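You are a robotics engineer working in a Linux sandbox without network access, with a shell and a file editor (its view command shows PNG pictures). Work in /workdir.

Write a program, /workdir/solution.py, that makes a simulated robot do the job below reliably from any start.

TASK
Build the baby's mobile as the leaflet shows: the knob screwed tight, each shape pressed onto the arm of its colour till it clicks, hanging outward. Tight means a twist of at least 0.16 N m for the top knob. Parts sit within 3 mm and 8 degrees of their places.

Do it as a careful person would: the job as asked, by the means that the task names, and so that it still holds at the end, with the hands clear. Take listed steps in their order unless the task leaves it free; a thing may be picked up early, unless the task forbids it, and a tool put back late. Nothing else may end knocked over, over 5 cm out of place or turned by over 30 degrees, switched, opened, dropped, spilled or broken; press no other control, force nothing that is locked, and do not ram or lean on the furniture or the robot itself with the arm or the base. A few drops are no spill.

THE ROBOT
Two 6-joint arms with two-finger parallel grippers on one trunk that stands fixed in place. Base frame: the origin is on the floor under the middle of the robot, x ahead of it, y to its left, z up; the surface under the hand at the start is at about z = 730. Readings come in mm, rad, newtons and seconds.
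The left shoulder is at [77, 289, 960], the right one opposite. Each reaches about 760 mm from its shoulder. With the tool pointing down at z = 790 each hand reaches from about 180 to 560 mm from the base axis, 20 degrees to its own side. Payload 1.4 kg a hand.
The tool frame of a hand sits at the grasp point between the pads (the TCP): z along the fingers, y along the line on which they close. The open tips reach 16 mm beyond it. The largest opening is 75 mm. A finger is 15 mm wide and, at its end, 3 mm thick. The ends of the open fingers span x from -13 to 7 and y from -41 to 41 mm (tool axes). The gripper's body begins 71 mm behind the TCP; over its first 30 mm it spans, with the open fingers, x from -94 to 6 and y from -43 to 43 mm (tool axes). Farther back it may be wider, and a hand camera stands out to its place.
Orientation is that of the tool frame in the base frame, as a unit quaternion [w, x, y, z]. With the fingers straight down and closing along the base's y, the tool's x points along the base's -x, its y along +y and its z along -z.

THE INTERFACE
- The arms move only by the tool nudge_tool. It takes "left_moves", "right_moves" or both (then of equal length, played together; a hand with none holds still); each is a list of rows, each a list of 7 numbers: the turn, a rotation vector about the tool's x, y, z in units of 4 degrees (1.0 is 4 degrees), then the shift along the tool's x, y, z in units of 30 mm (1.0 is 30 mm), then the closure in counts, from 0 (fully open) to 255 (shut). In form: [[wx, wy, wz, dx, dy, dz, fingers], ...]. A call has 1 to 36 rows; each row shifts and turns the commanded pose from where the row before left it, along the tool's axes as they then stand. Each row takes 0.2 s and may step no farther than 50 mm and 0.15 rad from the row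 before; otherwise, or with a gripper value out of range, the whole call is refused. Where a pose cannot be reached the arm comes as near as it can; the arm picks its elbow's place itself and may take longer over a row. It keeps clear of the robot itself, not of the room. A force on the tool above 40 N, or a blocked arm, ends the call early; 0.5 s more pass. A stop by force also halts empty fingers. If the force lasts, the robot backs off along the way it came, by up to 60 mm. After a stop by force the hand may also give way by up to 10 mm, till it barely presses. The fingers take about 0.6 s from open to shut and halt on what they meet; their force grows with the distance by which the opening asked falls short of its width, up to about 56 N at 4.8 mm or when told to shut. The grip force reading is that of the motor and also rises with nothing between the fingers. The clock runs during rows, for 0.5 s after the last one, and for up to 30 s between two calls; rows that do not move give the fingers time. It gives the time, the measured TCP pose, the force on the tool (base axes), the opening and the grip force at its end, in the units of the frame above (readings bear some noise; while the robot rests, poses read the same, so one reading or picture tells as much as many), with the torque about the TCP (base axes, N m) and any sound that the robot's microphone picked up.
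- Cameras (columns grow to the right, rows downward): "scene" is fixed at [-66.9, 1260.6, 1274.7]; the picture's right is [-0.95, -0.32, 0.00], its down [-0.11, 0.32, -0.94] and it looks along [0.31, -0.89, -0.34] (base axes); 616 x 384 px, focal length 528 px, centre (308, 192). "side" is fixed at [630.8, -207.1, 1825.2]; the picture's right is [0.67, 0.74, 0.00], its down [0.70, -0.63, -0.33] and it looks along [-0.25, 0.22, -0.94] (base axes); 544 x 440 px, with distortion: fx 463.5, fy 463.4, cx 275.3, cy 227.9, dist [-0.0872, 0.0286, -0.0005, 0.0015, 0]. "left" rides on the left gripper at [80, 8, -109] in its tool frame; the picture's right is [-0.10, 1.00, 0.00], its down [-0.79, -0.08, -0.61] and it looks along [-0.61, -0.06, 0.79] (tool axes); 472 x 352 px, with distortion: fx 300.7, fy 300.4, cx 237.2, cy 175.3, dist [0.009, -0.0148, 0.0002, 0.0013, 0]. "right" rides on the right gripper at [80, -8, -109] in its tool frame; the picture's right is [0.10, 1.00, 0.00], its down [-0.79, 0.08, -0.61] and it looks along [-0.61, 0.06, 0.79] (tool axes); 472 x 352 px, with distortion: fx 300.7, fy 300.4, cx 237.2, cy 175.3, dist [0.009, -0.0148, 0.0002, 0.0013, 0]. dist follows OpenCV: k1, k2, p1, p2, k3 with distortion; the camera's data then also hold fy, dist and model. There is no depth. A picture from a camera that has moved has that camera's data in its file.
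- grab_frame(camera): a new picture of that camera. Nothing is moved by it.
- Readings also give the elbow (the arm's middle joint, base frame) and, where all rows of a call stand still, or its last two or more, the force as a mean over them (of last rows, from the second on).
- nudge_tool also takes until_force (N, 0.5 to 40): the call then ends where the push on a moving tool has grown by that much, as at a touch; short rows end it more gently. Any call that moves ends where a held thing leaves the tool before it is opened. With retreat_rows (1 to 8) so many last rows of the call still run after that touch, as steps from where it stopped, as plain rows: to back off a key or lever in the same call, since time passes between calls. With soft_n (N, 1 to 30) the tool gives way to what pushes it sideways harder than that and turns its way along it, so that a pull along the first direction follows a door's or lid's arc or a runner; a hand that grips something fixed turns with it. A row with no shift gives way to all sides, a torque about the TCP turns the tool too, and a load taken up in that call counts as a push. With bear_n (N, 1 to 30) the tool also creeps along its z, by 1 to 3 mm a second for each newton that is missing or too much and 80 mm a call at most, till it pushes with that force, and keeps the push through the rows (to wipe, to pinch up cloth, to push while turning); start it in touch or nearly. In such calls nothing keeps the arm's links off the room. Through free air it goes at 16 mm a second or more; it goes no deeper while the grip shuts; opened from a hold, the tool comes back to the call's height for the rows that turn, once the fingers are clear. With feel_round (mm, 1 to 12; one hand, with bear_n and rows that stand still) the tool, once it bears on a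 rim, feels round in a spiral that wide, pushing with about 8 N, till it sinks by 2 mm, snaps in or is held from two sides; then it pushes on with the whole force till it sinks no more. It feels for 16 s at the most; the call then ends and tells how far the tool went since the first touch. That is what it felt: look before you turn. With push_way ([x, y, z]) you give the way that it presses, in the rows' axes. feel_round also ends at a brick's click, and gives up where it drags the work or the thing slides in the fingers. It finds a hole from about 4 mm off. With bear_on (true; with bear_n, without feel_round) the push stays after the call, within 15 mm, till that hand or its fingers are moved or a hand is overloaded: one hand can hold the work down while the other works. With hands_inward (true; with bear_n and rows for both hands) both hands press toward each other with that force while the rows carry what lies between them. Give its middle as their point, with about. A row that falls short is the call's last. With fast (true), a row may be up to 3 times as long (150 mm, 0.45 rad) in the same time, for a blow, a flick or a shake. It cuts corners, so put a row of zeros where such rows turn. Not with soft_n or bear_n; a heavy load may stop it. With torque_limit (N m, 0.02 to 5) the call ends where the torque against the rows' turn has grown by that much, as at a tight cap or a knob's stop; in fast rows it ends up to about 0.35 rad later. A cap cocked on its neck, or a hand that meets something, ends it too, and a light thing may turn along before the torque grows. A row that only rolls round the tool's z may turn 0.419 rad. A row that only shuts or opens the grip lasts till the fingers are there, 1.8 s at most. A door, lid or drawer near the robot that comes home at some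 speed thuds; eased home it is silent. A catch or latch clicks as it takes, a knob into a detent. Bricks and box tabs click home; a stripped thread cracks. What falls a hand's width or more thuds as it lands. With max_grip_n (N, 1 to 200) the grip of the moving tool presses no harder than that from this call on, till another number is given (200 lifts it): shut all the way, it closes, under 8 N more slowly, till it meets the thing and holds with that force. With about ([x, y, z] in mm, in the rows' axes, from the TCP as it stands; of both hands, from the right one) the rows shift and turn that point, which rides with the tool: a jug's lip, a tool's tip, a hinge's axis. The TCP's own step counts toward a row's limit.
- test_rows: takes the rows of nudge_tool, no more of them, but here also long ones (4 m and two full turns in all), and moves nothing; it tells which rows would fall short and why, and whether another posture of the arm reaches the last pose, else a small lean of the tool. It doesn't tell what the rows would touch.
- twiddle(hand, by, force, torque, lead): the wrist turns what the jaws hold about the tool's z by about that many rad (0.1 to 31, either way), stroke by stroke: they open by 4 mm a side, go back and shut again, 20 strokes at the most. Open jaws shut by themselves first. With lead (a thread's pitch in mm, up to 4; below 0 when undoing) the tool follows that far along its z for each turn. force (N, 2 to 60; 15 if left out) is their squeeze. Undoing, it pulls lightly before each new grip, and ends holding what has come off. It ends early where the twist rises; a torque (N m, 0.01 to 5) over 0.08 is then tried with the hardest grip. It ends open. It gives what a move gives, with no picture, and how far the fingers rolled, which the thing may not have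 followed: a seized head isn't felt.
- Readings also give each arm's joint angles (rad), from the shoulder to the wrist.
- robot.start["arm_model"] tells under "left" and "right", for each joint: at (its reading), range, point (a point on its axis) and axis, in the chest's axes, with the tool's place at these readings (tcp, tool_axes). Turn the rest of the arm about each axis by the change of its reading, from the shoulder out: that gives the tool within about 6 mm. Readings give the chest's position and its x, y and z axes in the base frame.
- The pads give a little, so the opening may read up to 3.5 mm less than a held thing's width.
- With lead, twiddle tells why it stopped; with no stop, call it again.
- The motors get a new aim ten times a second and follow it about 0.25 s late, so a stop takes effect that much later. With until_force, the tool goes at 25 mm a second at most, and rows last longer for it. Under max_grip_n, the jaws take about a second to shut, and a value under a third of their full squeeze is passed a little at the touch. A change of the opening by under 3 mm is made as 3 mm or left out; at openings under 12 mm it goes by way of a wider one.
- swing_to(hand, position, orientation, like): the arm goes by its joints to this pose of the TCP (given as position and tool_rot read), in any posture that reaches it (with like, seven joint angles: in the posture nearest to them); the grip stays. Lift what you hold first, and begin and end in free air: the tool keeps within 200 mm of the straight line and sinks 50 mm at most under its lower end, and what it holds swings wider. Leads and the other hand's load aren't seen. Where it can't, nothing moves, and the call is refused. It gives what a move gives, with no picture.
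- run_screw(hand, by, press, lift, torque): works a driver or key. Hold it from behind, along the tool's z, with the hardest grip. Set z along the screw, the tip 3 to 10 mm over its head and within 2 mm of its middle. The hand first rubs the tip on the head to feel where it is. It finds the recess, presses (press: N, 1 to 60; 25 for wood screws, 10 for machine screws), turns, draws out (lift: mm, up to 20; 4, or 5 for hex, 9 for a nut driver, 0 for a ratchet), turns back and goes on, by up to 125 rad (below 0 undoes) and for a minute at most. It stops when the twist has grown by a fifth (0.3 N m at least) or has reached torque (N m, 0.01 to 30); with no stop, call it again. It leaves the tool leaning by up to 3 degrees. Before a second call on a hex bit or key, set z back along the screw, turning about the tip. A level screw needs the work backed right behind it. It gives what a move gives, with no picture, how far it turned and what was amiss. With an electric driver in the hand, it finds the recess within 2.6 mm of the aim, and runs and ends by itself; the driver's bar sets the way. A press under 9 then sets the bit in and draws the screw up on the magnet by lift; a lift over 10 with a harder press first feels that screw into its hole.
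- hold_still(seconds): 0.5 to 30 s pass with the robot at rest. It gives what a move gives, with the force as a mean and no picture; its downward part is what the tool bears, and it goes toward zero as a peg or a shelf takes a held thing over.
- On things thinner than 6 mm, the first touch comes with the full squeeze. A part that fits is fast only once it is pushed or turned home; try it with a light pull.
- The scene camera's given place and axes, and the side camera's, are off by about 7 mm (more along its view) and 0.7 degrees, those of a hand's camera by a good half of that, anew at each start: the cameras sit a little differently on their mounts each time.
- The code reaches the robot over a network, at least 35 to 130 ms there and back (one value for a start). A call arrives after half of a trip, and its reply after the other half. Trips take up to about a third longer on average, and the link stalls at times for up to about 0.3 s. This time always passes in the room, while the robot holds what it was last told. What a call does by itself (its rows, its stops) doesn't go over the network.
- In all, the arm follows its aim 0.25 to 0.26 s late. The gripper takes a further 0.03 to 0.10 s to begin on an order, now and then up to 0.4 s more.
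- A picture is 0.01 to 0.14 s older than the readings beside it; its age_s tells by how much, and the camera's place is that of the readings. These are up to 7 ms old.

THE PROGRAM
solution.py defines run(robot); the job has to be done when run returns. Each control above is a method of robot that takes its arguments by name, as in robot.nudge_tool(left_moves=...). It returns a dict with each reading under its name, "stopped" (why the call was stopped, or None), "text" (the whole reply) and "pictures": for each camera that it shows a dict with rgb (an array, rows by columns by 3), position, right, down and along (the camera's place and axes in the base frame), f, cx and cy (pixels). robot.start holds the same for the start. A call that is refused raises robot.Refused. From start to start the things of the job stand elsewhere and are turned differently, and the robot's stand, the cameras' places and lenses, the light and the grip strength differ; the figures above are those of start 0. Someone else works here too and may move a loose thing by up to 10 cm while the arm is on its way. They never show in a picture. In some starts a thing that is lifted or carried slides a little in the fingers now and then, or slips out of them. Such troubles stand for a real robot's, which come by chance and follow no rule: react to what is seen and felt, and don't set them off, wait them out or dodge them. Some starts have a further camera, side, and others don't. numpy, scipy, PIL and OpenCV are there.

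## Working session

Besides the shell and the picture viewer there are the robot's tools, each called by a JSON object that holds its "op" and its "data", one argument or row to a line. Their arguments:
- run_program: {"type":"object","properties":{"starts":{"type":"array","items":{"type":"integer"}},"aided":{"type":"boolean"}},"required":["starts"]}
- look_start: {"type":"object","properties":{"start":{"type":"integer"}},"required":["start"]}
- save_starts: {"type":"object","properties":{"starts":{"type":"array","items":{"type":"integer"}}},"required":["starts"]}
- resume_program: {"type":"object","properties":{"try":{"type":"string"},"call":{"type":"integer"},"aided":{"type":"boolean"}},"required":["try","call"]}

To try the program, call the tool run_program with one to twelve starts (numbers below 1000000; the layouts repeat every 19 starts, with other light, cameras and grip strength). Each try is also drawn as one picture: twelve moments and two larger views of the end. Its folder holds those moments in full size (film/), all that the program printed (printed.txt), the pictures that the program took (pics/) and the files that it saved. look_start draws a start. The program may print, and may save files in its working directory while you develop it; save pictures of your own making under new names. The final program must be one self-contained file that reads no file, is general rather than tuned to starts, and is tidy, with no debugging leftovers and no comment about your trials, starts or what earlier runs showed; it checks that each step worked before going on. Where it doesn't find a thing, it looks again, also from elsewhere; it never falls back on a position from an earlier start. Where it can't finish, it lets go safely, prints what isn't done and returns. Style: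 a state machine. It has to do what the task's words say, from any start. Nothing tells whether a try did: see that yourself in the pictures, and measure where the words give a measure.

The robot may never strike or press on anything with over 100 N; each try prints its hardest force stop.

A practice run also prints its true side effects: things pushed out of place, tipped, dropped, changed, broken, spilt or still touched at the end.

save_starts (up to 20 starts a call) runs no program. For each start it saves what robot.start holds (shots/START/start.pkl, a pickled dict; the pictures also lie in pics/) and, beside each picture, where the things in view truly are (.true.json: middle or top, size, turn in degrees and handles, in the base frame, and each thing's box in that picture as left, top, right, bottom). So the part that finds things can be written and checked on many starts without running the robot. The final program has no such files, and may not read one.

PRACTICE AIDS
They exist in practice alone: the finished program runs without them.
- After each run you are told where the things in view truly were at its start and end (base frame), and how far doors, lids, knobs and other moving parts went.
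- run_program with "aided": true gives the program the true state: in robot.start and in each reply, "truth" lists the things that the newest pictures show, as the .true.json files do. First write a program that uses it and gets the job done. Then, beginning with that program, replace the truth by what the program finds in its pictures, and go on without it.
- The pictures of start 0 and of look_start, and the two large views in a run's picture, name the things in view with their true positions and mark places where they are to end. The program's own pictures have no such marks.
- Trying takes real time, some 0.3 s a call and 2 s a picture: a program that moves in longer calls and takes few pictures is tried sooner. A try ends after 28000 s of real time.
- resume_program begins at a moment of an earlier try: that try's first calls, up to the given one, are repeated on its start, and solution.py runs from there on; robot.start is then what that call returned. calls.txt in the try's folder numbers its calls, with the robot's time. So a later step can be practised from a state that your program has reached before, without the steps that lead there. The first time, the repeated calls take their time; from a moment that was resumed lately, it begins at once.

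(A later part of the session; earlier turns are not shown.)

```bash
cd /workdir && sed -n 60,234p src/c_mesh.py
```

```text
    return loft(ring(count, z0, radius), ring(count, z1, radius))


def put(pose, solid):
    return carried(pose, solid[0]), solid[1]


class Model:
    """A mesh of (solid, colour) pieces, with samples along its edges and a cloud of points on its surface.

    Beyond round_from, the model's facets stand for a body of revolution, and so tell nothing of its yaw. The slide is
    the twist, and its range, under which most of the outline stays as it is.
    """

    def __init__(self, pieces, spacing=2.5, round_from=np.inf, yaw_period=360, slide=None, reversible=False):
        offsets = np.cumsum([0] + [len(solid[0]) for solid, _ in pieces])
        self.verts = np.concatenate([solid[0] for solid, _ in pieces])
        self.faces = np.concatenate([solid[1] + offset for (solid, _), offset in zip(pieces, offsets)])
        self.colours = np.concatenate([[COLOURS.index(colour)] * len(solid[1]) for solid, colour in pieces])
        self.main_colour = COLOURS.index(pieces[0][1])
        self.yaw_period, self.slide, self.reversible = yaw_period, slide, reversible
        corners = self.verts[self.faces]
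        normals = np.cross(corners[:, 1] - corners[:, 0], corners[:, 2] - corners[:, 0])
        areas = norm(normals, axis=1) / 2
        self.normals = normals / np.maximum(2 * areas[:, None], 1e-9)
        volumes = np.sum(normals * corners[:, 0], 1)
        self.mass_centre = volumes @ corners.sum(1) / (4 * volumes.sum())
        self.middle = (self.verts.min(0) + self.verts.max(0)) / 2
        self.radius = norm(self.verts - self.middle, axis=1).max()
        self.sample_edges(spacing)
        self.round = norm(self.points[:, :2], axis=1) >= round_from
        random = np.random.default_rng(0)
        count = int(min(areas.sum() / 12, 1200))
        self.cloud_faces = random.choice(len(areas), count, p=areas / areas.sum())
        self.cloud = np.einsum("nk,nki->ni", random.dirichlet(np.ones(3), count), corners[self.cloud_faces])
        self.shell = np.concatenate([self.cloud, self.points[self.sharp], self.verts])

    def sample_edges(self, spacing):
        owner = {(face[i - 1], face[i]): k for k, face in enumerate(self.faces.tolist()) for i in range(3)}
        edges = np.array([(i, j, k, owner[j, i]) for (i, j), k in owner.items() if i < j])
        flatness = np.sum(self.normals[edges[:, 2]] * self.normals[edges[:, 3]], 1)
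        edges, flatness = edges[flatness < 0.9999], flatness[flatness < 0.9999]
        along = self.verts[edges[:, 1]] - self.verts[edges[:, 0]]
        length = norm(along, axis=1)
        count = np.maximum(1, np.round(length / spacing)).astype(int)
        index = np.repeat(np.arange(len(edges)), count)
        part = np.concatenate([(np.arange(n) + 0.5) / n for n in count])
        self.points = self.verts[edges[index, 0]] + along[index] * part[:, None]
        self.steps = (along / count[:, None])[index]
        self.sides = edges[index, 2:]
        self.sharp = flatness[index] < 0.8

    @lru_cache(maxsize=None)
    def rests(self):
        """The poses in which the model lies steadily on the plane z = 0."""
        hull, found = ConvexHull(self.verts), []
        heights = -(hull.equations[:, :3] @ self.mass_centre + hull.equations[:, 3])
        for k in np.argsort(heights):
            down = hull.equations[k, :3]
            pose = shift(z=-hull.equations[k, 3]) @ swing(down, -UP)
            points, centre = carried(pose, self.verts), carried(pose, self.mass_centre)
            footprint = cv2.convexHull(points[points[:, 2] < 0.3, :2].astype(np.float32))
            alike = (abs(down[2] + other[2, 2]) < 0.1 if self.yaw_period < 360 else down @ other[2, :3] < -0.98
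                     for other in found)
            steady = cv2.pointPolygonTest(footprint, centre[:2].tolist(), True) > 0.05 * heights[k]
            if steady and not any(alike) and not (self.reversible and down[2] > 0.9):
                found.append(pose)
        return found


def first_hit(rays, verts, faces):
    """For rays (x / z, y / z) and a mesh in a camera's frame, the depth at which each ray meets it, or infinity."""
    a, b, c = verts[faces].transpose(1, 0, 2)
    sides = np.stack([np.cross(b, c), np.cross(c, a), np.cross(a, b)])
    volume = np.sum(a * sides[0], 1)
    front = (volume < -1e-9) & (np.maximum(np.maximum(a[:, 2], b[:, 2]), c[:, 2]) > 0)
    if not front.any():
        return np.full(len(rays), np.inf)
    weights = np.column_stack([rays, np.ones(len(rays))]) @ (sides[:, front] / volume[front, None]).transpose(0, 2, 1)
    return 1 / np.maximum(np.where(weights.min(0) >= 0, weights.sum(0), 0).max(1), 1e-12)


# ---------------------------------------------------------------------------------------------------------------------
# The things

COLOURS = ["dark", "green", "wood", "white", "pink", "red", "orange", "yellow", "teal", "blue", "purple", "steel"]
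TABLE_Z, BOARD_Z = 730.0, 739.0
BOARD_HALF = np.array([460.0, 170.0])
POSTS = [(x, y) for x in (215, 300, 385) for y in (-35, 95)]
POST_HEIGHT, LEAFLET_LEAN = 85.0, spin(LEFT, 27)
FOOT_RADIUS, BOSS_TOP, SOCKET_DEPTH = 62.0, 42.0, 30.0
MAST_SHOULDER, SPIGOT_TOP, STUD_TOP = 160.0, 196.0, 210.0
DISC_HEIGHT, ARM_HEIGHT, BAR_TOP, PIN_RADIUS, PIN_TOP = 8.0, 10.0, 9.5, 105.0, 19.2
CAP_RADIUS, CAP_HEIGHT, PLATE_X = 9.0, 12.5, 19.0
# The arms from the lowest to the highest, each with its colours toward +x and -x, and its yaw in degrees.
ARMS = {"yellow/blue arm": ("yellow", "blue", 180), "pink/teal arm": ("pink", "teal", 240),
        "orange/purple arm": ("orange", "purple", 300)}
SHAPES = {"cloud": "blue", "fish": "teal", "moon": "purple", "star": "yellow", "heart": "pink", "sun": "orange"}
PARTS = ["foot", "mast", "disc", *ARMS, "knob", *SHAPES]


def arc(radius, start, end, count, centre=(0, -53.9)):
    angle = np.linspace(start, end, count) * DEGREE
    return np.column_stack([radius * np.cos(angle), radius * np.sin(angle)]) + centre


def plate_outline(shape):
    """The outline of a shape's plate in y and z, with the origin in the mouth of its cap."""
    if shape in ("star", "sun"):
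        points, outer, inner = (5, 27.6, 13.8) if shape == "star" else (10, 26.7, 20.0)
        return arc(np.tile([outer, inner], points), 90, 450 - 180 / points, 2 * points)
    if shape == "heart":
        t = np.arange(28) * 2 * np.pi / 28
        rise = 13 * np.cos(t) - 5 * np.cos(2 * t) - 2 * np.cos(3 * t) - np.cos(4 * t)
        return np.column_stack([26.2 * np.sin(t) ** 3, 1.61 * rise - 49.8])
    if shape == "moon":
        return np.concatenate([arc(25.8, 55.3, 304.7, 17, (-0.2, -53.9)), arc(21.2, 252, 108, 9, (14.4, -53.9))])
    if shape == "cloud":
        half = np.array([(3.5, -31.8), (7.5, -33.1), (12.8, -38.5), (17.6, -40.7), (22.4, -44.4), (27.1, -50.0),
                         (27.9, -57.0), (24.1, -62.8), (16.3, -64.6)])
        return np.concatenate([half, half[::-1] * (-1, 1)])
    return [(27.7, -49.2), (21.1, -39.9), (10.8, -34.9), (-3.0, -34.1), (-15.2, -46.0), (-27.7, -37.4), (-27.7, -60.1),
            (-15.1, -52.1), (-2.6, -62.5), (10.9, -63.1), (21.3, -57.5)]


def build_models():
    foot = [ring(48, z, radius) for z, radius in ((1.6, 62), (23, 62), (25.6, 59.5), (25.8, 22), (41, 22), (42, 21))]
    socket = [ring(48, z, flats=flats) for z, flats in ((42, 23.5), (39.6, 20.7), (1.6, 20.7))]
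    mast = [ring(6, z, flats=flats) for z, flats in ((0, 20.1), (160, 20.1), (160, 14.1), (196, 14.1))]
    disc = [ring(36, 0, 26), ring(36, 8, 26), ring(36, 8, flats=14.4), ring(36, 0, flats=14.4)]
    hub = [ring(6, z, flats=flats) for z, flats in ((0, 32.4), (10, 32.4), (10, 14.4), (0, 14.4))]
    knob = [ring(24, z, radius) for z, radius in ((0, 11.1), (4.8, 14.5), (19, 14.5), (25, 10.1))]
    posts = [(put(shift(x, y), solid), "wood") for x, y in POSTS
             for solid in (cylinder(9, 0, POST_HEIGHT), cylinder(2.4, POST_HEIGHT, 96, 6))]
    models = {
        "board": Model([(box(-456, 456, -166, 166, -0.1, 0), "green")] + posts, 8),
        "leaflet": Model([(put(LEAFLET_LEAN, box(0, 2, -210, 210, 0, 297)), "white")], 10),
        "foot": Model([(loft(*foot, *socket, hollow=True), "white"), (cylinder(59.5, 0, 1.6, 24), "dark")], 6, 15, 60,
                      (0, 0, 0, 0, 0, 0.52)),
        "mast": Model([(loft(*mast), "wood"), (cylinder(2.5, 196, STUD_TOP), "steel")], 3, np.inf, 60, (0, 0, 30, 0, 0, 0)),
        "disc": Model([(loft(*disc, hollow=True), "white")], 3.5, 15, 60, (0, 0, 0, 0, 0, 0.52), True),
        "knob": Model([(loft(*knob), "red")], 3, 0, 15)}
    for name, (ahead, behind, _) in ARMS.items():
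        bars = [(box(16.2, 115, -8.9, 8.9, 0.5, 9.5), ahead), (box(-115, -16.2, -8.9, 8.9, 0.5, 9.5), behind)]
        pins = [(put(shift(x), cylinder(2.7, 9.5, PIN_TOP)), "wood") for x in (PIN_RADIUS, -PIN_RADIUS)]
        models[name] = Model(bars + [(loft(*hub, hollow=True), "wood")] + pins, 3, slide=(20, 0, 0, 0, 0, 0))
    upright = frame(turn=[[0, 0, 1], [1, 0, 0], [0, 1, 0]])
    for name, colour in SHAPES.items():
        solids = [cylinder(CAP_RADIUS, 0, CAP_HEIGHT, 18), box(7, 22.7, -3.9, 3.9, 5.6, 11.9),
                  box(15.8, 22.2, -2.8, 2.8, -45.6, 6), put(upright, prism(plate_outline(name), 15.3, 22.8))]
        models[name] = Model([(solid, colour) for solid in solids], 2)
    return models


MODELS = build_models()
# Sections through a finger from its root to its tip: z, the x of its back and front, the y of its inside and outside.
FINGER = [(-57.8, -95.8, 7.8, 2.0, 23.5), (-50, -66.8, 6.3, 2.4, 22.7), (-19.6, -36.6, 6.5, 1.1, 10.2),
          (-12.7, -29.2, 6.2, 0.7, 7.5), (2.2, -16.4, 6.2, 0.0, 4.6), (14.2, -5.0, 5.8, 0.0, 2.8)]
FINGER_REACH = 16.0


def finger_sections(opening, sign):
    sections = [np.array([(back, inner, z), (front, inner, z), (front, outer, z), (back, outer, z)])
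                for z, back, front, inner, outer in FINGER]
    return [((section + (0, opening / 2, 0)) * (1, sign, 1))[::sign] for section in sections]


@lru_cache(maxsize=None)
def gripper_model(opening):
    """What a camera sees of a gripper whose fingers are this far apart."""
    fingers = [loft(*finger_sections(opening, sign)) for sign in (1, -1)]
    body = [box(-95, 10, -50, 50, -90, -64), put(shift(-44), cylinder(30, -200, -90, 8))]
    return Model([(solid, "dark") for solid in fingers + body], 3)
```

```bash
cd /workdir && grep -n "^class \|^def \|    def " src/f_plan.py && sed -n '/^class Planner/,/^def choose_site/p' src/f_plan.py | head -190
```

```text
10:class Pieces:
13:    def __init__(self, pieces):
18:    def distance(self, points):
22:def build_gripper():
36:def finger_distance(points, opening):
41:def gripper_distance(points, opening):
45:def gripper_corners(opening):
55:def link_balls(points, axes, sign):
62:def arms_gap(world, joints):
72:class Obstacles:
75:    def __init__(self, world, side, poses=None, other_arm=True):
100:    def off_ground(self, points):
103:    def off_fixed(self, points):
108:    def roomy(self, tools):
114:    def gaps(self, joints, opening, tool=None):
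136:    def spare(self, joints, opening, margins):
140:    def free(self, start, end, opening, margins):
150:    def route(self, start, end, opening, margin=14.0):
172:    def pruned(self, path, opening, margins):
195:def kind(name):
199:def plate_pinches(shape):
217:def pinches_of(name):
218:    def level(point, azimuths, *rest):
238:def off_bar(name, tool, width):
245:def grasps_of(name):
260:def posture_cost(joints):
266:def tilt_cost(name, tools, seated):
287:def seats_of(world, name):
304:def goals_of(world, name):
312:def off_edge(world, points):
317:def off_things(world, names, points):
325:def crowding(world, name, sites):
332:def choose_site(world):
345:def resting_places(world, name, site, rests, count=200):
378:class Planner:
384:    def __init__(self, world, name, held_by=None, shunned=(), squeeze=0.0):
398:    def likeness(self, transfer):
401:    def costs(self, side, place):
421:    def clear(self, side, place, k):
444:    def can_press(self, side, tool, opening):
450:    def estimate(self, start, goals):
457:    def transfer(self, start, goals, dearest=np.inf):
466:    def detour(self, rests, goals, dearest=np.inf):
468:        def bound(cost, place):
485:    def as_held(self):
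491:    def plan(self, goals, site):
502:def moved_foot(world, pose):
509:def shut_in(world, name, site):
520:def plan_shapes(world, names, shunned):
525:    def plans(turn, names, dearest):
546:def stroke_from(world, side, axis, tool, degrees, back_off, least=0.04):
558:def plan_stroke(world, centre, degrees):
class Planner:
    """Plans how a part gets from where it is to one of some places. If it is held, its grasp is the only one.

    With squeeze, the hand passes that many mm nearer to other things than it usually does.
    """

    def __init__(self, world, name, held_by=None, shunned=(), squeeze=0.0):
        self.world, self.name, self.start = world, name, Place(world.pose(name))
        self.grasps, self.sides, self.margins = grasps_of(name), list(SIDES), GRASP_GAPS - (0, squeeze, squeeze, 0)
        if held_by:
            tool = inverse(world.value[name])
            only = tool, held_by.width, held_by.point, 0.0, held_by.firm and off_bar(name, tool, held_by.width) > 0.7
            self.grasps = Grasps(*(np.array([entry]) for entry in only))
            self.start, self.sides, self.margins = None, [held_by.side], GRASP_GAPS - 1.5
        gone = dict.fromkeys([name] + world.children(name))
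        self.obstacles = {side: Obstacles(world, side, gone, other_arm=False) for side in self.sides}
        self.extras = {side: self.grasps.costs + sum(self.likeness(earlier) for earlier in shunned if earlier.side == side)
                       for side in self.sides}
        self.known = {}

    def likeness(self, transfer):
        return np.exp(-(norm(self.grasps.tools[:, :3, :3] - transfer.grasp[:3, :3], axis=(1, 2)) / 0.6) ** 2)

    def costs(self, side, place):
        """For each grasp, how awkward it is at a place, by the arm's reach and the ground, till clear tells more."""
        if place is None:
            return np.zeros(1)
        key = side, place.pose.tobytes()
            tools = place.pose @ self.grasps.tools
            lowest = (tools[:, 2, :3] @ gripper_corners(0).T).min(1) + tools[:, 2, 3]
            lowest -= np.abs(tools[:, 2, 1]) * (self.grasps.widths / 2 + FINGER_PLAY)
            above = lowest - self.world.ground(carried(place.pose, MODELS[self.name].cloud[:60])).max()
            cost = np.select([above > 1.6, above > 0.3, above > -10], [0, 0.2, 1], np.inf)
            cost += tilt_cost(self.name, tools, place.seat) + np.where(self.grasps.firm | (not place.seat), 0, np.inf)
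            tools = tools[np.isfinite(cost)]
            ways = [tools, shift(z=place.rise + 5) @ tools, tools @ shift(z=-BACK_OFF)]
            if self.name == "knob" and place.seat:
                ways += [turned(tools, spin(UP, -degrees), place.pose[:3, 3]) for degrees in (45, 90)]
            cost[np.isfinite(cost)] += posture_cost(self.world.rough_joints(side, np.stack(ways))).max(0)
            self.known[key] = cost, set()
        return self.known[key][0]

    def clear(self, side, place, k):
        """Whether a grasp's cost is final. If not, it is raised as the hand is hemmed in there, on its way in or up."""
        costs = self.costs(side, place)
        if place is None or k in self.known[side, place.pose.tobytes()][1]:
            return True
        self.known[side, place.pose.tobytes()][1].add(k)
        tool, opening = place.pose @ self.grasps.tools[k], self.grasps.widths[k] + 2 * FINGER_PLAY
        ways = [way for part in (1, 0.3, 0.65) for way in (tool @ shift(z=-part * BACK_OFF), shift(z=part * place.rise) @ tool)]
        least = FAR
        if place.seat and self.name in SHAPES and not self.can_press(side, tool, opening):
            costs[k] = np.inf
            return False
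        for each in [tool] + ways:
            gaps = self.obstacles[side].gaps(self.world.rough_joints(side, each), opening, each) - self.margins
            if not gaps.min() >= 0:
                costs[k] = np.inf
                return False
            least = min(least, gaps[1], gaps[2])
        swayed = np.array([place.pose @ sway @ self.grasps.tools[k] for sway in SWAYS])
        cramped = leeway(self.world.rough_joints(side, np.stack([swayed, swayed @ shift(z=-BACK_OFF)]))).min() < 0
        costs[k] += max(0, 1 - least / 4) + 1.5 * cramped
        return least >= 4 and not cramped

    def can_press(self, side, tool, opening):
        """Whether the robot accepts the command with which the tool presses down firmly at this pose."""
        joints = self.world.rough_joints(side, tool)
        joints = joints + self.world.give(side, joints, -20 * UP)
        return leeway(joints) > 0.03 and self.obstacles[side].gaps(joints, opening)[2] > self.margins[2] - 5

    def estimate(self, start, goals):
        """The best transfer as far as is known: its cost, hand, goal and grasp."""
        options = [(self.extras[side] + self.costs(side, start) + self.costs(side, goal), side, goal)
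                   for side in self.sides for goal in goals]
        costs, side, goal = min(options, key=lambda option: option[0].min())
        return costs.min(), side, goal, costs.argmin()

    def transfer(self, start, goals, dearest=np.inf):
        while True:
            cost, side, goal, k = self.estimate(start, goals)
            if cost >= dearest:
                return None
            if self.clear(side, start, k) and self.clear(side, goal, k):
                tool, width, point, _, firm = (column[k] for column in self.grasps)
                return Transfer(side, tool, width, point, firm, goal, cost)

    def detour(self, rests, goals, dearest=np.inf):
        """The transfer to the resting place from which the part goes on best, or, with no goals, to the best one."""
        def bound(cost, place):
            return cost + self.estimate(self.start, [place])[0] + (self.estimate(place, goals)[0] if goals else 0)

        queue = sorted(((bound(*rest), k) for k, rest in enumerate(rests)), reverse=True)
        best = None
        for _ in range(150):
            if not queue or queue[-1][0] >= dearest - 0.2:
                break
            k = queue.pop()[1]
            cost, place = rests[k]
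            first = bound(cost, place) < dearest and self.transfer(self.start, [place], dearest - cost)
            second = first and goals and self.transfer(place, goals, dearest - cost - first.cost)
            if second or (first and not goals):
                dearest = cost + first.cost + (second.cost if second else 0)
                best = first._replace(cost=dearest)
        return best

    def as_held(self):
        """The pose in which a held part, turned as it is, has come down to the plane z = 0, or its fingers have."""
        pose, corners = self.world.pose(self.name), gripper_corners(self.grasps.widths[0] + 2 * FINGER_PLAY)
        points = np.concatenate([MODELS[self.name].verts, carried(self.grasps.tools[0], corners)])
        return shift(z=1 - carried(pose, points)[:, 2].min()) @ pose

    def plan(self, goals, site):
        """The next transfer on the way to one of the goals, or None. With no goals, the part is just put aside."""
        direct = self.transfer(self.start, goals) if goals else None
        if (goals and self.name == "foot") or (direct and (self.start is None or direct.cost < 4)):
            return direct
        rests = resting_places(self.world, self.name, site, MODELS[self.name].rests())
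        if self.start is None:
            return self.detour(rests, []) or self.detour(resting_places(self.world, self.name, site, [self.as_held()]), [])
        return self.detour(rests, goals, direct.cost - DETOUR_COST if direct else np.inf) or direct


def moved_foot(world, pose):
    """The world as it would be with the foot, and all that is on it, at another pose."""
    trial = copy.copy(world)
    trial.value = world.value | {"foot": pose}
    return trial


def shut_in(world, name, site):
    """Whether no hand will get at a loose part once the mobile stands at the site, built up to that part."""
    trial = copy.deepcopy(world)
    trial.add("foot", None, frame(site), PLAY)
    for earlier in [part for part in PARTS[1:PARTS.index(name)] if part not in SHAPES]:
        seat = seats_of(trial, earlier)[0]
        trial.add(earlier, seat.parent, seat.pose, PLAY)
    planner = Planner(trial, name)
    return planner.transfer(planner.start, [None]) is None


def plan_shapes(world, names, shunned):
    """How far to turn the mobile first, and the shape and transfer that come next; None if there is no way.

    It is only ever turned clockwise, as the other way would undo its knob.
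    """
    def plans(turn, names, dearest):
        trial, found = moved_foot(world, world.pose("foot") @ spin(UP, -turn)), {}
        for name in names:
            planner, goals = Planner(trial, name, shunned=shunned[name]), goals_of(trial, name)
            found[name] = planner.transfer(planner.start, goals, dearest) if dearest else planner.plan(goals, site)
        return {name: plan for name, plan in found.items() if plan}

    site = world.pose("foot")[:3, 3]
    for some, dearest, step in [(names, 2.0, 20), (names, 3.5, 20)] + [([name], None, 60) for name in names]:
        options = [plans(0, some, dearest)]
        if not options[0]:
            options += [plans(turn, some, dearest) for turn in range(step, 360, step)]
        worth = np.array([sum(1 / (1 + plan.cost) for plan in option.values()) for option in options])
        # A turn that suits its neighbours too is safe from a few degrees of error.
        worth = np.where(worth > 0, 2 * worth + np.roll(worth, 1) + np.roll(worth, -1), 0)
        k = np.argmax(worth * np.linspace(1, 0.75, len(worth)))
        if options[k]:
            return step * k, *min(options[k].items(), key=lambda item: item[1].cost)
    return None


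def stroke_from(world, side, axis, tool, degrees, back_off, least=0.04):
    """The tool's poses as it turns clockwise about a frame's z, by these degrees or as far as the arm can follow.

    From each of them the hand can back off by some mm, and its joints keep the least leeway.
    """
    angles = STROKE_STEP * np.arange(round(degrees / STROKE_STEP) + 1)
    tools = axis @ np.array([spin(UP, -angle) for angle in angles]) @ inverse(axis) @ tool
    joints = world.rough_joints(side, np.stack([tools, tools @ shift(z=-back_off)]))
    smooth = np.abs(np.diff(joints[0], axis=0, prepend=joints[0, :1])).max(1) < 0.35
    return tools[np.cumprod((leeway(joints[0]) > least + 0.03) & (leeway(joints[1]) > least) & smooth) > 0]


def plan_stroke(world, centre, degrees):
    """The hand that gets farthest in a stroke about a frame's z, and its pose with the pads on the frame's origin."""
    options = []
    for side, lean, azimuth in product(SIDES, (0, 10, 20, 30), range(0, 360, 10)):
        tool = centre @ spin(UP, azimuth) @ spin(LEFT, 180 - lean) @ frame(-PAD)
        stroke = stroke_from(world, side, centre, tool, degrees, KNOB_BACK_OFF, 0.09)
        if len(stroke):
            room = leeway(world.rough_joints(side, stroke)).min(initial=0.5)
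            options.append((len(stroke) - abs(lean - 15) / 20 + 4 * room, side, tool))
    return max(options, key=lambda option: option[0])[1:] if options else (None, None)
```

```bash
cd /workdir && sed -n '186,376p' src/f_plan.py && sed -n 310,332p src/i_job.py
```

```text
# A pinch is a frame with its y along the fingers' line. Only with a firm one can a part be put on its seat. Its skew
# tells how far the part lies toward the tip of one finger.
Pinch = namedtuple("Pinch", "pose width cost firm skew", defaults=(0.0, True, 0.0))
Grasps = namedtuple("Grasps", "tools widths points costs firm")
FINGER_PLAY = 5.0  # how far each finger stands off a thing before and after it is gripped
# Where on the pads the pinched point may lie (x and z in the tool frame), and a cost.
PAD_POINTS = [(0, 7, 0), (0, 10, 0.1), (0.5, 12.5, 0.2), (3, 9, 0.3), (3, 12.5, 0.4), (-2.5, 12.5, 0.4)]


def kind(name):
    return "arm" if name in ARMS else "shape" if name in SHAPES else name


def plate_pinches(shape):
    """Pinches across a shape's plate whose width hardly changes if the fingers are a little off."""
    corners = np.array(plate_outline(shape))
    outline = np.linspace(corners, np.roll(corners, 1, 0), 20).reshape(-1, 2)
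    outline = np.column_stack([np.full(len(outline), PLATE_X), outline])
    for azimuth in range(0, 360, 15):
        pose = frame(outline.mean(0)) @ spin(AHEAD, azimuth)
        _, along, aside = carried(inverse(pose), outline).T
        for offset in (0, -4, 4, -8, 8):
            bands = [along[np.abs(aside - offset - error) < 6.5] for error in (-2.5, 0, 2.5)]
            before, (low, high), after = np.array([(band.min(), band.max()) for band in bands])
            if np.abs(after - before).max() < 2.2:
                for tilt in (0, -12, 12):
                    middle = pose @ shift(0, (low + high) / 2, offset) @ spin(UP, tilt)
                    yield Pinch(middle, high - low + abs(tilt) / 30, 0.5 + abs(tilt) / 60, False, abs(tilt) * (high - low) / 115)
                break


def pinches_of(name):
    def level(point, azimuths, *rest):
        return [Pinch(frame(point) @ spin(UP, azimuth - 90), *rest) for azimuth in azimuths]

    if name == "mast":
        return [pinch for z in (70, 95, 120, 145) for width, start, cost in ((20.1, 0, 0), (23.2, 30, 0.3))
                for pinch in level((0, 0, z), range(start, 360, 60), width, cost + abs(z - 95) / 80)]
    if name in ARMS:
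        bar = [pinch for x in (34, -34, 60, -60, 85, -85)
               for pinch in level((x, 0, 6), (90, 270), 17.8, abs(x) / 85, abs(x) < 40)]
        return level((0, 0, 6), (60, 120, 240, 300), 32.4) + bar
    if name in SHAPES:
        cap = [pinch for turn in (0, -20, 20, -40, 40) for pinch in level((0, 0, 9), (90 + turn, 270 + turn), 18, abs(turn) / 60)]
        ends = [Pinch(shift(z=CAP_HEIGHT / 2) @ spin(AHEAD, turn), CAP_HEIGHT, 0.5, False) for turn in (-90, 90)]
        stem = [pinch for z in (0, -10, -20) for turn, width in ((0, 5.6), (-22, 7.6), (22, 7.6))
                for pinch in level((PLATE_X, 0, z), (90 + turn, 270 + turn), width, 0.5 + abs(turn) / 30, False)]
        return cap + ends + stem + list(plate_pinches(name))
    height, width = {"foot": (36, 44.4), "disc": (5.5, 52), "knob": (12, 29.2)}[name]
    return level((0, 0, height), range(0, 360, 15), width)


def off_bar(name, tool, width):
    """How far the fingers that hold a shape stay from the bar under its cap, which would take the push meant for it."""
    edges = np.array([(x, y, 0) for x in range(-30, 11, 2) for y in (-9, 9)] + [(10, y, 0) for y in range(-8, 9, 2)])
    return finger_distance(carried(inverse(tool), edges), width - 3).min() if name in SHAPES else FAR


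@lru_cache(maxsize=None)
def grasps_of(name):
    """The tool's poses in the part's frame at which only the pads touch it."""
    shell, found = MODELS[name].shell[::2], []
    for pinch in pinches_of(name):
        for pitch in range(0, 360, 10):
            for x, z, pad_cost in PAD_POINTS if pinch.firm else ((0, 10, 0), (0.5, 13, 0.15), (0.5, 15.5, 0.6)):
                tool = pinch.pose @ spin(LEFT, pitch) @ shift(-x, 0, pinch.skew - z)
                near = carried(inverse(tool), shell)
                if BODY_PIECES.distance(near[::3]).min() > 6 and all(
                        finger_distance(near, pinch.width + extra).min() > 0.3 for extra in (1.6, 2 * FINGER_PLAY)):
                    firm = pinch.firm and off_bar(name, tool, pinch.width) > 2.8
                    found.append((tool, pinch.width, pinch.pose[:3, 3], pinch.cost + pad_cost, firm))
    return Grasps(*(np.array(column) for column in zip(*found)))


def posture_cost(joints):
    """Grows as the joints near their limits; infinite beyond them."""
    room = leeway(joints)
    return np.where(room > 0.05, 0.08 / np.maximum(room, 0.05), np.inf)


def tilt_cost(name, tools, seated):
    """How little these poses of the tool suit a part that lies about, or one that is on its seat."""
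    lean = np.arccos(np.clip(-tools[:, 2, 2], -1, 1))
    if name == "knob" and seated:
        # A lean toward the camera's side brings the wrist near the thread's axis, which allows long strokes.
        return np.where((tools[:, 2, 0] < 0.01) & (lean < 0.8), 2 * np.abs(lean - 0.35), np.inf)
    return lean ** 2 * (0.15 if seated and kind(name) in ("mast", "shape") else 0.7)


# ---------------------------------------------------------------------------------------------------------------------
# Where the parts go

SIXTHS = [spin(UP, 60 * k) for k in range(6)]
STACK_TOP = MAST_SHOULDER + DISC_HEIGHT + 3 * ARM_HEIGHT
THREAD_START = STUD_TOP - 4.5
LIFT = 35.0
# A part's pose on its parent, and how far above that it first meets the guide and is clear of all.
Seat = namedtuple("Seat", "parent pose entry rise")
Place = namedtuple("Place", "pose rise seat", defaults=(LIFT, None))


def seats_of(world, name):
    if name == "mast":
        return [Seat("foot", shift(z=BOSS_TOP - SOCKET_DEPTH) @ turn, SOCKET_DEPTH, SOCKET_DEPTH + 15) for turn in SIXTHS]
    if name == "knob":
        return [Seat("mast", shift(z=THREAD_START) @ spin(UP, yaw), 4.5, 16) for yaw in range(0, 360, 45)]
    if name in SHAPES:
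        arm = next(arm for arm in ARMS if SHAPES[name] in ARMS[arm])
        return [Seat(arm, spin(UP, 180 * ARMS[arm].index(SHAPES[name])) @ shift(PIN_RADIUS, 0, BAR_TOP), PIN_TOP - BAR_TOP, 22)]
    height, turns = MAST_SHOULDER, SIXTHS
    if name in ARMS:
        level = list(ARMS).index(name)
        height += DISC_HEIGHT + level * ARM_HEIGHT
        if level:
            turns = [SIXTHS[(round(yaw_of(world.value[list(ARMS)[0]]) / 60) + level) % 6]]
    return [Seat("mast", shift(z=height) @ turn, SPIGOT_TOP - height, STUD_TOP - height + 12) for turn in turns]


def goals_of(world, name):
    return [Place(world.pose(seat.parent) @ seat.pose, seat.rise, seat) for seat in seats_of(world, name)]


CELL = 5.0
FLOOR_PLAN = np.stack(np.meshgrid(np.arange(100, 900, CELL), np.arange(-800, 800, CELL), [BOARD_Z], indexing="ij"), -1)[:, :, 0]


def off_edge(world, points):
    """How far inside the board's edge points lie."""
    return (BOARD_HALF - np.abs(carried(inverse(world.pose("board")), points)[..., :2])).min(-1)


def off_things(world, names, points):
    """How far points are from these things, as seen from above."""
    shells = [carried(world.pose(name), MODELS[name].shell) for name in names if name in world]
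    shells = np.concatenate([shell[shell[:, 2] > BOARD_Z + 1] if name == "board" else shell
                             for name, shell in zip(names, shells)] + [np.zeros((1, 3))])
    return cKDTree(shells[:, :2]).query(points[..., :2], distance_upper_bound=300)[0]


def crowding(world, name, sites):
    """By how much a loose part is too near each site: for the foot to stand there, or for a hand to take the part."""
    reach = {"mast": 0, "disc": 110}.get(name, 175)
    distance = norm((sites - world.pose(name)[:3, 3])[..., :2], axis=-1)
    return np.maximum(FOOT_RADIUS + 14 - off_things(world, [name], sites), reach - distance)


def choose_site(world):
    """A place for the foot that both hands reach well, and from which few parts have to be cleared."""
    sites = FLOOR_PLAN[(FLOOR_PLAN[..., 0] >= 315) & (off_edge(world, FLOOR_PLAN) > FOOT_RADIUS - 10)]
    left, right = (norm((sites - shoulder)[:, :2], axis=1) for shoulder in SHOULDERS.values())
    cost = 1.5 * np.maximum(0, left - 355) + np.maximum(0, right - 420)
    cost += 3 * np.maximum(0, 175 - off_things(world, ["board"], sites))
    for name in PARTS[1:]:
        if name in world:
            too_near = crowding(world, name, sites)
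            cost += 100 * (too_near > -4) + 0.3 * np.clip(too_near + 25, 0, 25)
    return sites[cost.argmin()]


def resting_places(world, name, site, rests, count=200):
    """Some poses in which a part can be put down on the board, each with a cost that grows as it gets hemmed in."""
    others = [other for other in world.things() if world.root(other) != name]
    room = np.minimum(off_things(world, others, FLOOR_PLAN), 30 + 3 * (off_edge(world, FLOOR_PLAN) - 12))
    room = np.minimum(room, norm((FLOOR_PLAN - site)[..., :2], axis=-1) - (FOOT_RADIUS if name == "mast" else 140))
    spots = FLOOR_PLAN[::3, ::3][(room[::3, ::3] > 20) & (FLOOR_PLAN[::3, ::3, 0] > 230)]
    model, found = MODELS[name], []
    for rest in [rest for rest in rests if not lies_oddly(name, rest)] or rests:
        centre = carried(rest, model.mass_centre)
        change = 0.6 * (rest[2, :3] @ world.pose(name)[2, :3] < 0.9 and name != "mast")
        for yaw in range(0, 360, 20) if centre[2] < 25 or len(rests) == 1 else ():
            pose = spin(UP, yaw) @ shift(-centre[0], -centre[1]) @ rest
            cells = ((spots[:, None] + carried(pose, model.cloud[:60]) - FLOOR_PLAN[0, 0])[..., :2] / CELL).round().astype(int)
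            least = room[cells[..., 0].clip(0, len(room) - 1), cells[..., 1].clip(0, room.shape[1] - 1)].min(1)
            for k in np.flatnonzero(least > 13):
                cost = change + 14 / min(least[k], 60) + norm(spots[k, :2] - (350, 0)) / 900
                found.append((cost + RANDOM.uniform(0, 1.5), cost, spots[k], pose))
    return [(cost, Place(frame(spot) @ pose)) for _, cost, spot, pose in sorted(found, key=lambda entry: entry[0])[:count]]


# ---------------------------------------------------------------------------------------------------------------------
# Choosing a hand and a grasp

Transfer = namedtuple("Transfer", "side grasp width point firm goal cost")
BACK_OFF = 45.0  # how far along its fingers a hand comes in to a grasp, and leaves it
KNOB_BACK_OFF = BACK_OFF / 2
GRASP_GAPS = np.array([0.3, 1.5, 8, -FAR])
SWAYS = [spin(axis, degrees) for axis in (AHEAD, LEFT) for degrees in (-6, 6)]  # what the hand may have to follow
DETOUR_COST = 1.5
STROKE_STEP = 7.5  # degrees
PAD = np.array([-1.0, 0, 8])  # the middle of the pads in the tool frame


    def let_go(self):
        self.hand.open(self.hand.opening + 3 + 2 * FINGER_PLAY)

    def lay(self):
        world, name, hand = self.world, self.part, self.hand
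        if self.place_taken():
            raise Setback("its place has been taken")
        hand.line(self.over_goal(6))
        hand.settle(self.over_goal(6), self.mouth(), 2, 2)
        if name == "foot":
            hand.droop = DROOP
        hand.line(self.over_goal(-0.7), 4, free=False)
        log('down', self.misfit(), hand.force)
        self.let_go()
        world.add(name, None, self.plan.goal.pose, spread(3, 3, 4, 4))
        if name == "foot":
            world.rest(name)
        hand.line(hand.pose @ shift(z=-BACK_OFF))
        hand.look().review()
        return State.CHOOSE

    # -- Putting parts on their seats
```

```bash
cd /workdir && cat dev/dbg.py && cat dev/y3.py && cat dev/ed.py && cat mk.py && ls runs | tail -20
```

```text
import sys,glob
sys.path.insert(0,'/workdir')
from mont import mont
class _D: n=0;clock=0;lines=[];truth={}
DEV=_D()
def log(*a): print(*a)
def overlay(s,scale=2,names=None,crop=None,dots=True):
    im=cv2.resize((255*s.picture.rgb[:LAST_ROW+20,:,::-1].clip(0,1)**.8).astype(np.uint8),None,fx=scale,fy=scale,interpolation=cv2.INTER_CUBIC)
    for n in (names or s.world.things()) if dots else []:
        if n not in s.world: continue
        T=s.world.relative(s.camera,n);o=s.picture.outline(MODELS[n],T,s.screens(n,T))
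        if len(o.points)==0: continue
        for u,k in zip(s.picture.pixels(carried(T,o.points)),o.outer):
            cv2.circle(im,tuple(np.round((u+.5)*scale-.5).astype(int).tolist()),1 if scale>2.5 else 0,((255,0,255) if k else (255,255,0)) if n in s.matches else (0,0,255),-1)
    if crop: im=im[int(crop[1]*scale):int(crop[3]*scale),int(crop[0]*scale):int(crop[2]*scale)]
    return im
PAL=np.array([(0,0,0),(0,90,0),(110,170,210),(255,255,255),(180,160,255),(0,0,255),(0,130,255),(0,255,255),(170,200,0),(255,80,0),(200,0,150),(128,128,128)],np.uint8)
def middle_of(w,n): return carried(w.pose(n),MODELS[n].middle)
def rundir(r): return sorted(glob.glob(f'/workdir/runs/{r}*'))[0]
def pics_of(r):
    f=open(rundir(r)+'/pics.pkl','rb');out={}
    while True:
        try: e=pickle.load(f)
        except EOFError: return out
        out[e[0]]=e
def sight_of(e,world=None):
    w=loads(e[2])
    if world is not None:
        for s in SIDES: world.read(s,w.joints[s],w.opening[s])
        w=world
    DEV.truth=e[5]
    if not hasattr(w,'balance'): w.balance=dict.fromkeys(SIDES,np.ones(3,np.float32))
    return Sight(w,e[1],dict(e[3],rgb=cv2.imdecode(e[4],1)))
def job_of(r,n):
    c=pickle.load(open(rundir(r)+'/cks.pkl','rb'));return loads(c[max(k for k in c if k<=n)])
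def wrapped(d): return (d+180)%360-180
# y3.py RUN n part parent : trace of the updates in a look
P=pics_of(sys.argv[1]);part,par=sys.argv[3],sys.argv[4]
_take=Sight.take;_rec=Sight.recapture;_uns=Sight.unslip
def st(w): return f"rel {twist(w.relative(par,part))[:3].round(1)} mast {(w.value['mast'][:3,3]).round(1)} {(w.value['mast'][:2,2]*57).round(1)} sd {np.sqrt(np.diag(w.doubt(par,part))[:3]).round(2)}"
def take(self,name,m):
    _take(self,name,m);print('   take',name[:8],mstr(m),st(self.world))
def rec(self,name,key,cov):
    r=_rec(self,name,key,cov);print('   recapture',name[:8],key,np.sqrt(np.diag(cov))[:3].round(1),r);return r
Sight.take=take;Sight.recapture=rec
_cmp=Sight.compare
def cmp(self,name,extra=0):
    m=_cmp(self,name,extra)
    if m is not None and not convincing(m): print('   no',name[:8],mstr(m))
    return m
Sight.compare=cmp
for n in sys.argv[2].split(','):
    s=sight_of(P[int(n)]);print(n,s.side,st(s.world));s.study()
import glob
def _file(a):
    fs=[f for f in sorted(glob.glob('src/[a-z]_*.py')) for _ in range(open(f).read().count(a))]
    if len(fs)!=1: print('!! FAILED',len(fs),repr(a[:90]));return None
    return fs[0]
def sub(a,b):
    f=_file(a)
    if f: s=open(f).read();open(f,'w').write(s.replace(a,b))
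def between(a,b,new):
    f=_file(a)
    if f:
        s=open(f).read();i=s.index(a)
        if b and b not in s[i:]: print('!! FAILED end',repr(b[:90]));return
        j=s.index(b,i) if b else len(s);open(f,'w').write(s[:i]+new+s[j:])
#!/usr/bin/env python3
"""mk.py [-r RUN CALL]... [exp.py] : builds a development solution.py"""
import sys,glob,pickle,base64
a=sys.argv[1:];s=''.join(open(f).read().rstrip('\n')+'\n\n\n' for f in sorted(glob.glob('src/[a-z]_*.py')))+open('dev/wrap.py').read()
while a and a[0]=='-r':
    run=glob.glob(f'runs/{a[1]}')[0];c=pickle.load(open(run+'/cks.pkl','rb'));n=int(a[2]);n=max(k for k in c if k<=n);a=a[3:]
    s+=f'RESUME.append(({n},{base64.b64encode(c[n])!r}))\n';print('resume',run,n)
for f in a: s+=open(f).read()
open('solution.py','w').write(s);compile(s,'solution.py','exec')
047_start72
047_start73
047_start74
047_start75
047_start77
047_start85
047_start89
047_start90
048_start100
048_start101
048_start103
048_start104
048_start107
048_start108
048_start109
048_start110
048_start111
048_start112
048_start113
048_start85
```

```bash
cd /workdir && python3 - <<'EOF'
exec(open('dev/ed.py').read())
between('''        if self.holding():
            self.sought = "foot"''','''        if self.site is None:''','''        if quitting:
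            return State.CARRY if self.holding() else State.FINISH
        if "board" not in world:
            return State.SURVEY
        for self.sought in PARTS:
            if world.parent.get(self.sought) is None and self.sought not in world.sure:
                self.part = self.part if self.holding() else self.sought
                return State.LOCATE
        if self.holding():
            return State.CARRY
''')
between('''    def view(self, spot, distances):''','''            if norm((spot - hand.other.pose''','''    def check_table(self):
        """A part that has gone from its place may now be in the way."""
        for name in PARTS:
            if name not in self.world:
                raise Setback(f"the {name} isn't where it was")

    def view(self, spot, distances):
        """Looks down on a spot with the nearest empty hand, or else with the other. None if neither can."""
        for hand in sorted(self.hands.values(), key=lambda hand: (hand.loaded, norm(spot - SHOULDERS[hand.side]))):
            if not hand.loaded:
                hand.open()
''')
sub('''        return bool(self.world.children(self.hand.side))''','''        return self.hand.loaded''')
sub('''    @property
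    def force(self):''','''    @property
    def loaded(self):
        return bool(self.world.children(self.side))

    @property
    def force(self):''')
sub('''.any() and not self.world.children(self.side):''','''.any() and not self.loaded:''')
sub('''        if not self.world.children(self.other.side) and arms_gap''','''        if not self.other.loaded and arms_gap''')
sub('''        if path is None and not polite and not self.world.children(self.other.side):''','''        if path is None and not polite and not self.other.loaded:''')
sub('''        pace = 60 if self.world.children(self.side) else 85''','''        pace = 60 if self.loaded else 85''')
sub('''(UP, unit(3 * UP + back)) if self.world.children(self.side) else''','''(UP, unit(3 * UP + back)) if self.loaded else''')
sub('''        if ways and now.min() < 14:''','''        if ways and (now.min() < 14 or self.loaded):''')
sub('''        """If the hand is close to something, takes a load up, or empty fingers back, by the way that frees it best."""''','''        """Takes a load up, or empty fingers back if they are close to something, by the way that frees the hand best."""''')
sub('''            raise Setback("it has been moved")
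''','''            raise Setback("it has been moved")
        self.check_table()
''')
sub('''        world, hand, goal = self.world, self.hand, self.plan.goal
        blocked =''','''        world, hand, goal = self.world, self.hand, self.plan.goal
        if not self.quitting():
            self.check_table()
        blocked =''')
sub('''        world, quitting = self.world, max(self.setbacks.values(), default=0) > PATIENCE
        if quitting:''','''        world = self.world
        if self.quitting():''')
sub('''    def foot_astray(self):''','''    def quitting(self):
        return max(self.setbacks.values(), default=0) > PATIENCE

    def foot_astray(self):''')
sub('''        if not self.quitting():
            self.check_table()
        blocked =''','''        self.check_table()
        blocked =''')
sub('''            if name not in self.world:
                raise Setback(f"the {name} isn't where it was")''','''            if name not in self.world and not self.quitting():
                raise Setback(f"the {name} isn't where it was")''')
sub('''        if self.place_taken():
            raise Setback("its place has been taken")''','''        self.check_table()
        if self.place_taken():
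            raise Setback("its place has been taken")''')
sub('''        if not self.cell.clicked and self.misfit()[2] > (0.8 if name in SHAPES else 4):''','''        if name != "knob" and not self.cell.clicked and self.misfit()[2] > (0.8 if name in SHAPES else 4):''')
sub('''        """Checks that the part is on its seat. If it has stopped short of it, it counts as loose and is picked again."""''','''        """Checks that the part is on its seat. If it has stopped short of it, it counts as loose and is picked again.

        The knob never is, as its thread may have caught.
        """''')
sub('''        if "board" in world:
            hand.look()
        if world.built_in(self.part):''','''        if "board" in world:
            hand.look()
        if self.holding() and not self.plan.goal.seat:
            with suppress(Setback):
                self.view(self.goal_pose()[:3, 3], (270, 380))
        if world.built_in(self.part):''')
EOF
grep -n "holding()" src/*.py | wc -l; cat dev/show.py | head -20; dev/r.sh dev/show.py 048_start109 3 2 "347,351,384" None; cat > /tmp/t.py <<'EOF'
for n in ["knob","pink/teal arm","disc","mast","star","foot"]:
    print(n,[(r[2,:3].round(2).tolist(),lies_oddly(n,r),carried(r,MODELS[n].mass_centre)[2].round(1)) for r in MODELS[n].rests()])
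EOF
dev/r.sh /tmp/t.py
```

```text
7
# show.py RUN cols scale "n1,n2" [crop] [raw|lab] : pictures with the outlines after study
P=pics_of(sys.argv[1]);cols=int(sys.argv[2]);sc=float(sys.argv[3]);ns=list(P) if sys.argv[4]=='all' else [int(x) for x in sys.argv[4].split(',')]
crop=eval(sys.argv[5]) if len(sys.argv)>5 else None;mode=sys.argv[6] if len(sys.argv)>6 else ''
ims=[]
for n in ns:
    s=sight_of(P[min(k for k in P if k>=n)])
    if 'board' in s.world and mode!='raw' and mode!='pre': s.study()
    c=crop
    if isinstance(crop,tuple) and isinstance(crop[0],str):
        u=s.picture.pixels(carried(s.world.relative(s.camera,crop[0]),np.array(crop[2] if len(crop)>2 else MODELS[crop[0]].middle,float)));u=np.clip(u,crop[1],np.array([472,282])-crop[1]).round();c=(*(u-crop[1]),*(u+crop[1]))
    im=overlay(s,sc,crop=c,dots=mode!='raw');cv2.putText(im,f'{n} {s.side}',(4,14),0,.5,(255,255,255),1);ims.append(im)
    if mode=='lab': ims.append(cv2.resize(PAL[s.picture.labels[:282]],None,fx=sc,fy=sc,interpolation=0))
    if mode=='both': ims.append(overlay(s,sc,crop=c,dots=False))
mont(ims,'v/a.png',cols)
knob [([0.0, 0.0, 1.0], np.False_, np.float64(12.2)), ([-0.0, -0.0, -1.0], np.True_, np.float64(12.8)), ([-0.92, -0.38, -0.0], np.True_, np.float64(14.4)), ([0.64, -0.49, -0.59], np.True_, np.float64(15.6)), ([-0.75, 0.31, 0.58], np.True_, np.float64(16.1))]
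pink/teal arm [([0.0, 0.0, 1.0], np.False_, np.float64(5.1)), ([0.0, -0.5, -0.87], np.True_, np.float64(13.6)), ([0.0, 0.5, -0.87], np.True_, np.float64(13.6)), ([-0.0, -0.0, -1.0], np.True_, np.float64(14.1)), ([-0.08, 1.0, 0.0], np.True_, np.float64(18.6)), ([-0.08, -1.0, 0.0], np.True_, np.float64(18.6))]
disc [([0.0, 0.0, 1.0], np.False_, np.float64(4.0)), ([0.57, -0.82, 0.0], np.True_, np.float64(26.0))]
mast [([0.5, -0.87, 0.0], np.False_, np.float64(10.1)), ([0.0, 0.0, 1.0], np.True_, np.float64(90.3))]
star [([-1.0, 0.0, 0.0], np.False_, np.float64(8.2)), ([0.95, 0.0, 0.3], np.False_, np.float64(12.5)), ([-0.22, 0.91, -0.35], np.True_, np.float64(21.2)), ([-0.22, -0.91, -0.35], np.True_, np.float64(21.2)), ([-0.04, 0.0, -1.0], np.True_, np.float64(44.8))]
foot [([0.0, 0.0, 1.0], np.False_, np.float64(14.1)), ([-0.0, -0.0, -1.0], np.True_, np.float64(27.9)), ([-1.0, -0.07, -0.0], np.True_, np.float64(61.9))]
```

View /workdir/v/a.png

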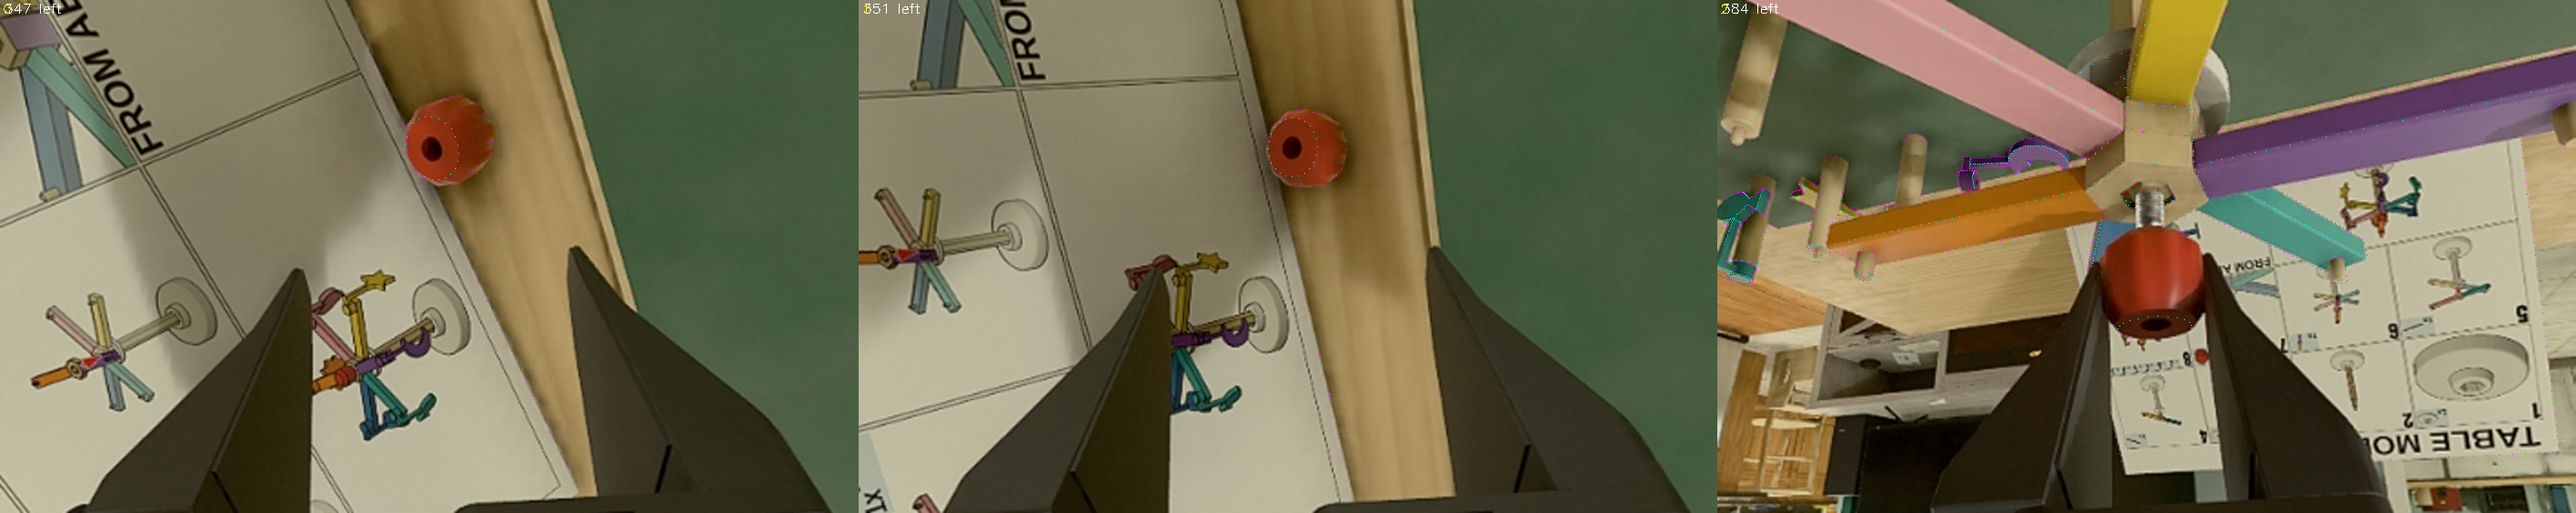

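```bash
cd /workdir && cat > dev/z6.py <<'EOF'
# z6.py RUNS: darkness of the knob's visible end, for loose knobs
def ratio(s):
    pose=s.world.relative(s.camera,'knob')
    facing=-pose[:3,2]@unit(pose[:3,3]);z=25.0*(facing>0)
    pts=np.concatenate([ring(8,z,1.2),ring(8,z,7.0)]) if True else None
    px=s.picture.pixels(carried(pose,pts)).astype(np.float32)
    if not s.picture.shows(px).all(): return None
    red=cv2.remap(s.picture.light[...,0],px[None],None,cv2.INTER_LINEAR)[0]
    return round(float(facing),2),round(float(norm(pose[:3,3]))),round(float(np.median(red[:8])/np.median(red[8:])),2)
for r in sys.argv[1:]:
    P=pics_of(r);out=[]
    for n,e in P.items():
        w=loads(e[2])
        if 'knob' in w and w.loose('knob'):
            s=sight_of(e)
            if s.in_view('knob')>0.9 and norm(s.world.relative(s.camera,'knob')[:3,3])<400:
                if s.follow('knob') is None and 'knob' in s.matches and s.matches['knob'].share>0.7:
                    q=ratio(s)
                    if q and abs(q[0])>0.5: out.append((n,)+q)
    rs=[o[3] for o in out]
    print(r,len(out),'min',min(rs,default=None),[o for o in out if o[3]<0.85][:8])
EOF
time dev/two.sh dev/z6.py $(ls runs | grep '^04[78]_') 2>&1 | grep -v '^recapture\|^regain'
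```

```text
047_start63 8 min 0.89 []
047_start64 9 min 0.92 []
047_start67 9 min 1.0 []
047_start69 12 min 0.98 []
047_start72 7 min 1.0 []
047_start73 8 min 0.85 []
047_start74 15 min 0.94 []
047_start75 5 min 0.98 []
047_start77 3 min 0.99 []
047_start85 9 min 0.95 []
047_start89 9 min 0.96 []
047_start90 11 min 0.99 []
048_start100 3 min 0.96 []
048_start101 8 min 1.0 []
048_start103 14 min 0.93 []
048_start104 12 min 0.98 []
048_start107 12 min 0.97 []
048_start108 6 min 1.0 []
048_start109 7 min 0.16 [(347, -0.81, 203, 0.17), (351, -0.86, 223, 0.21), (355, -0.88, 214, 0.16), (359, 0.59, 200, 0.42), (361, 0.54, 178, 0.26)]
048_start110 2 min 1.0 []
048_start111 14 min 0.98 []
048_start112 10 min 0.99 []
048_start113 4 min 0.93 []
048_start85 17 min 0.98 []
real	0m33.152s
user	0m54.705s
sys	0m2.991s
```

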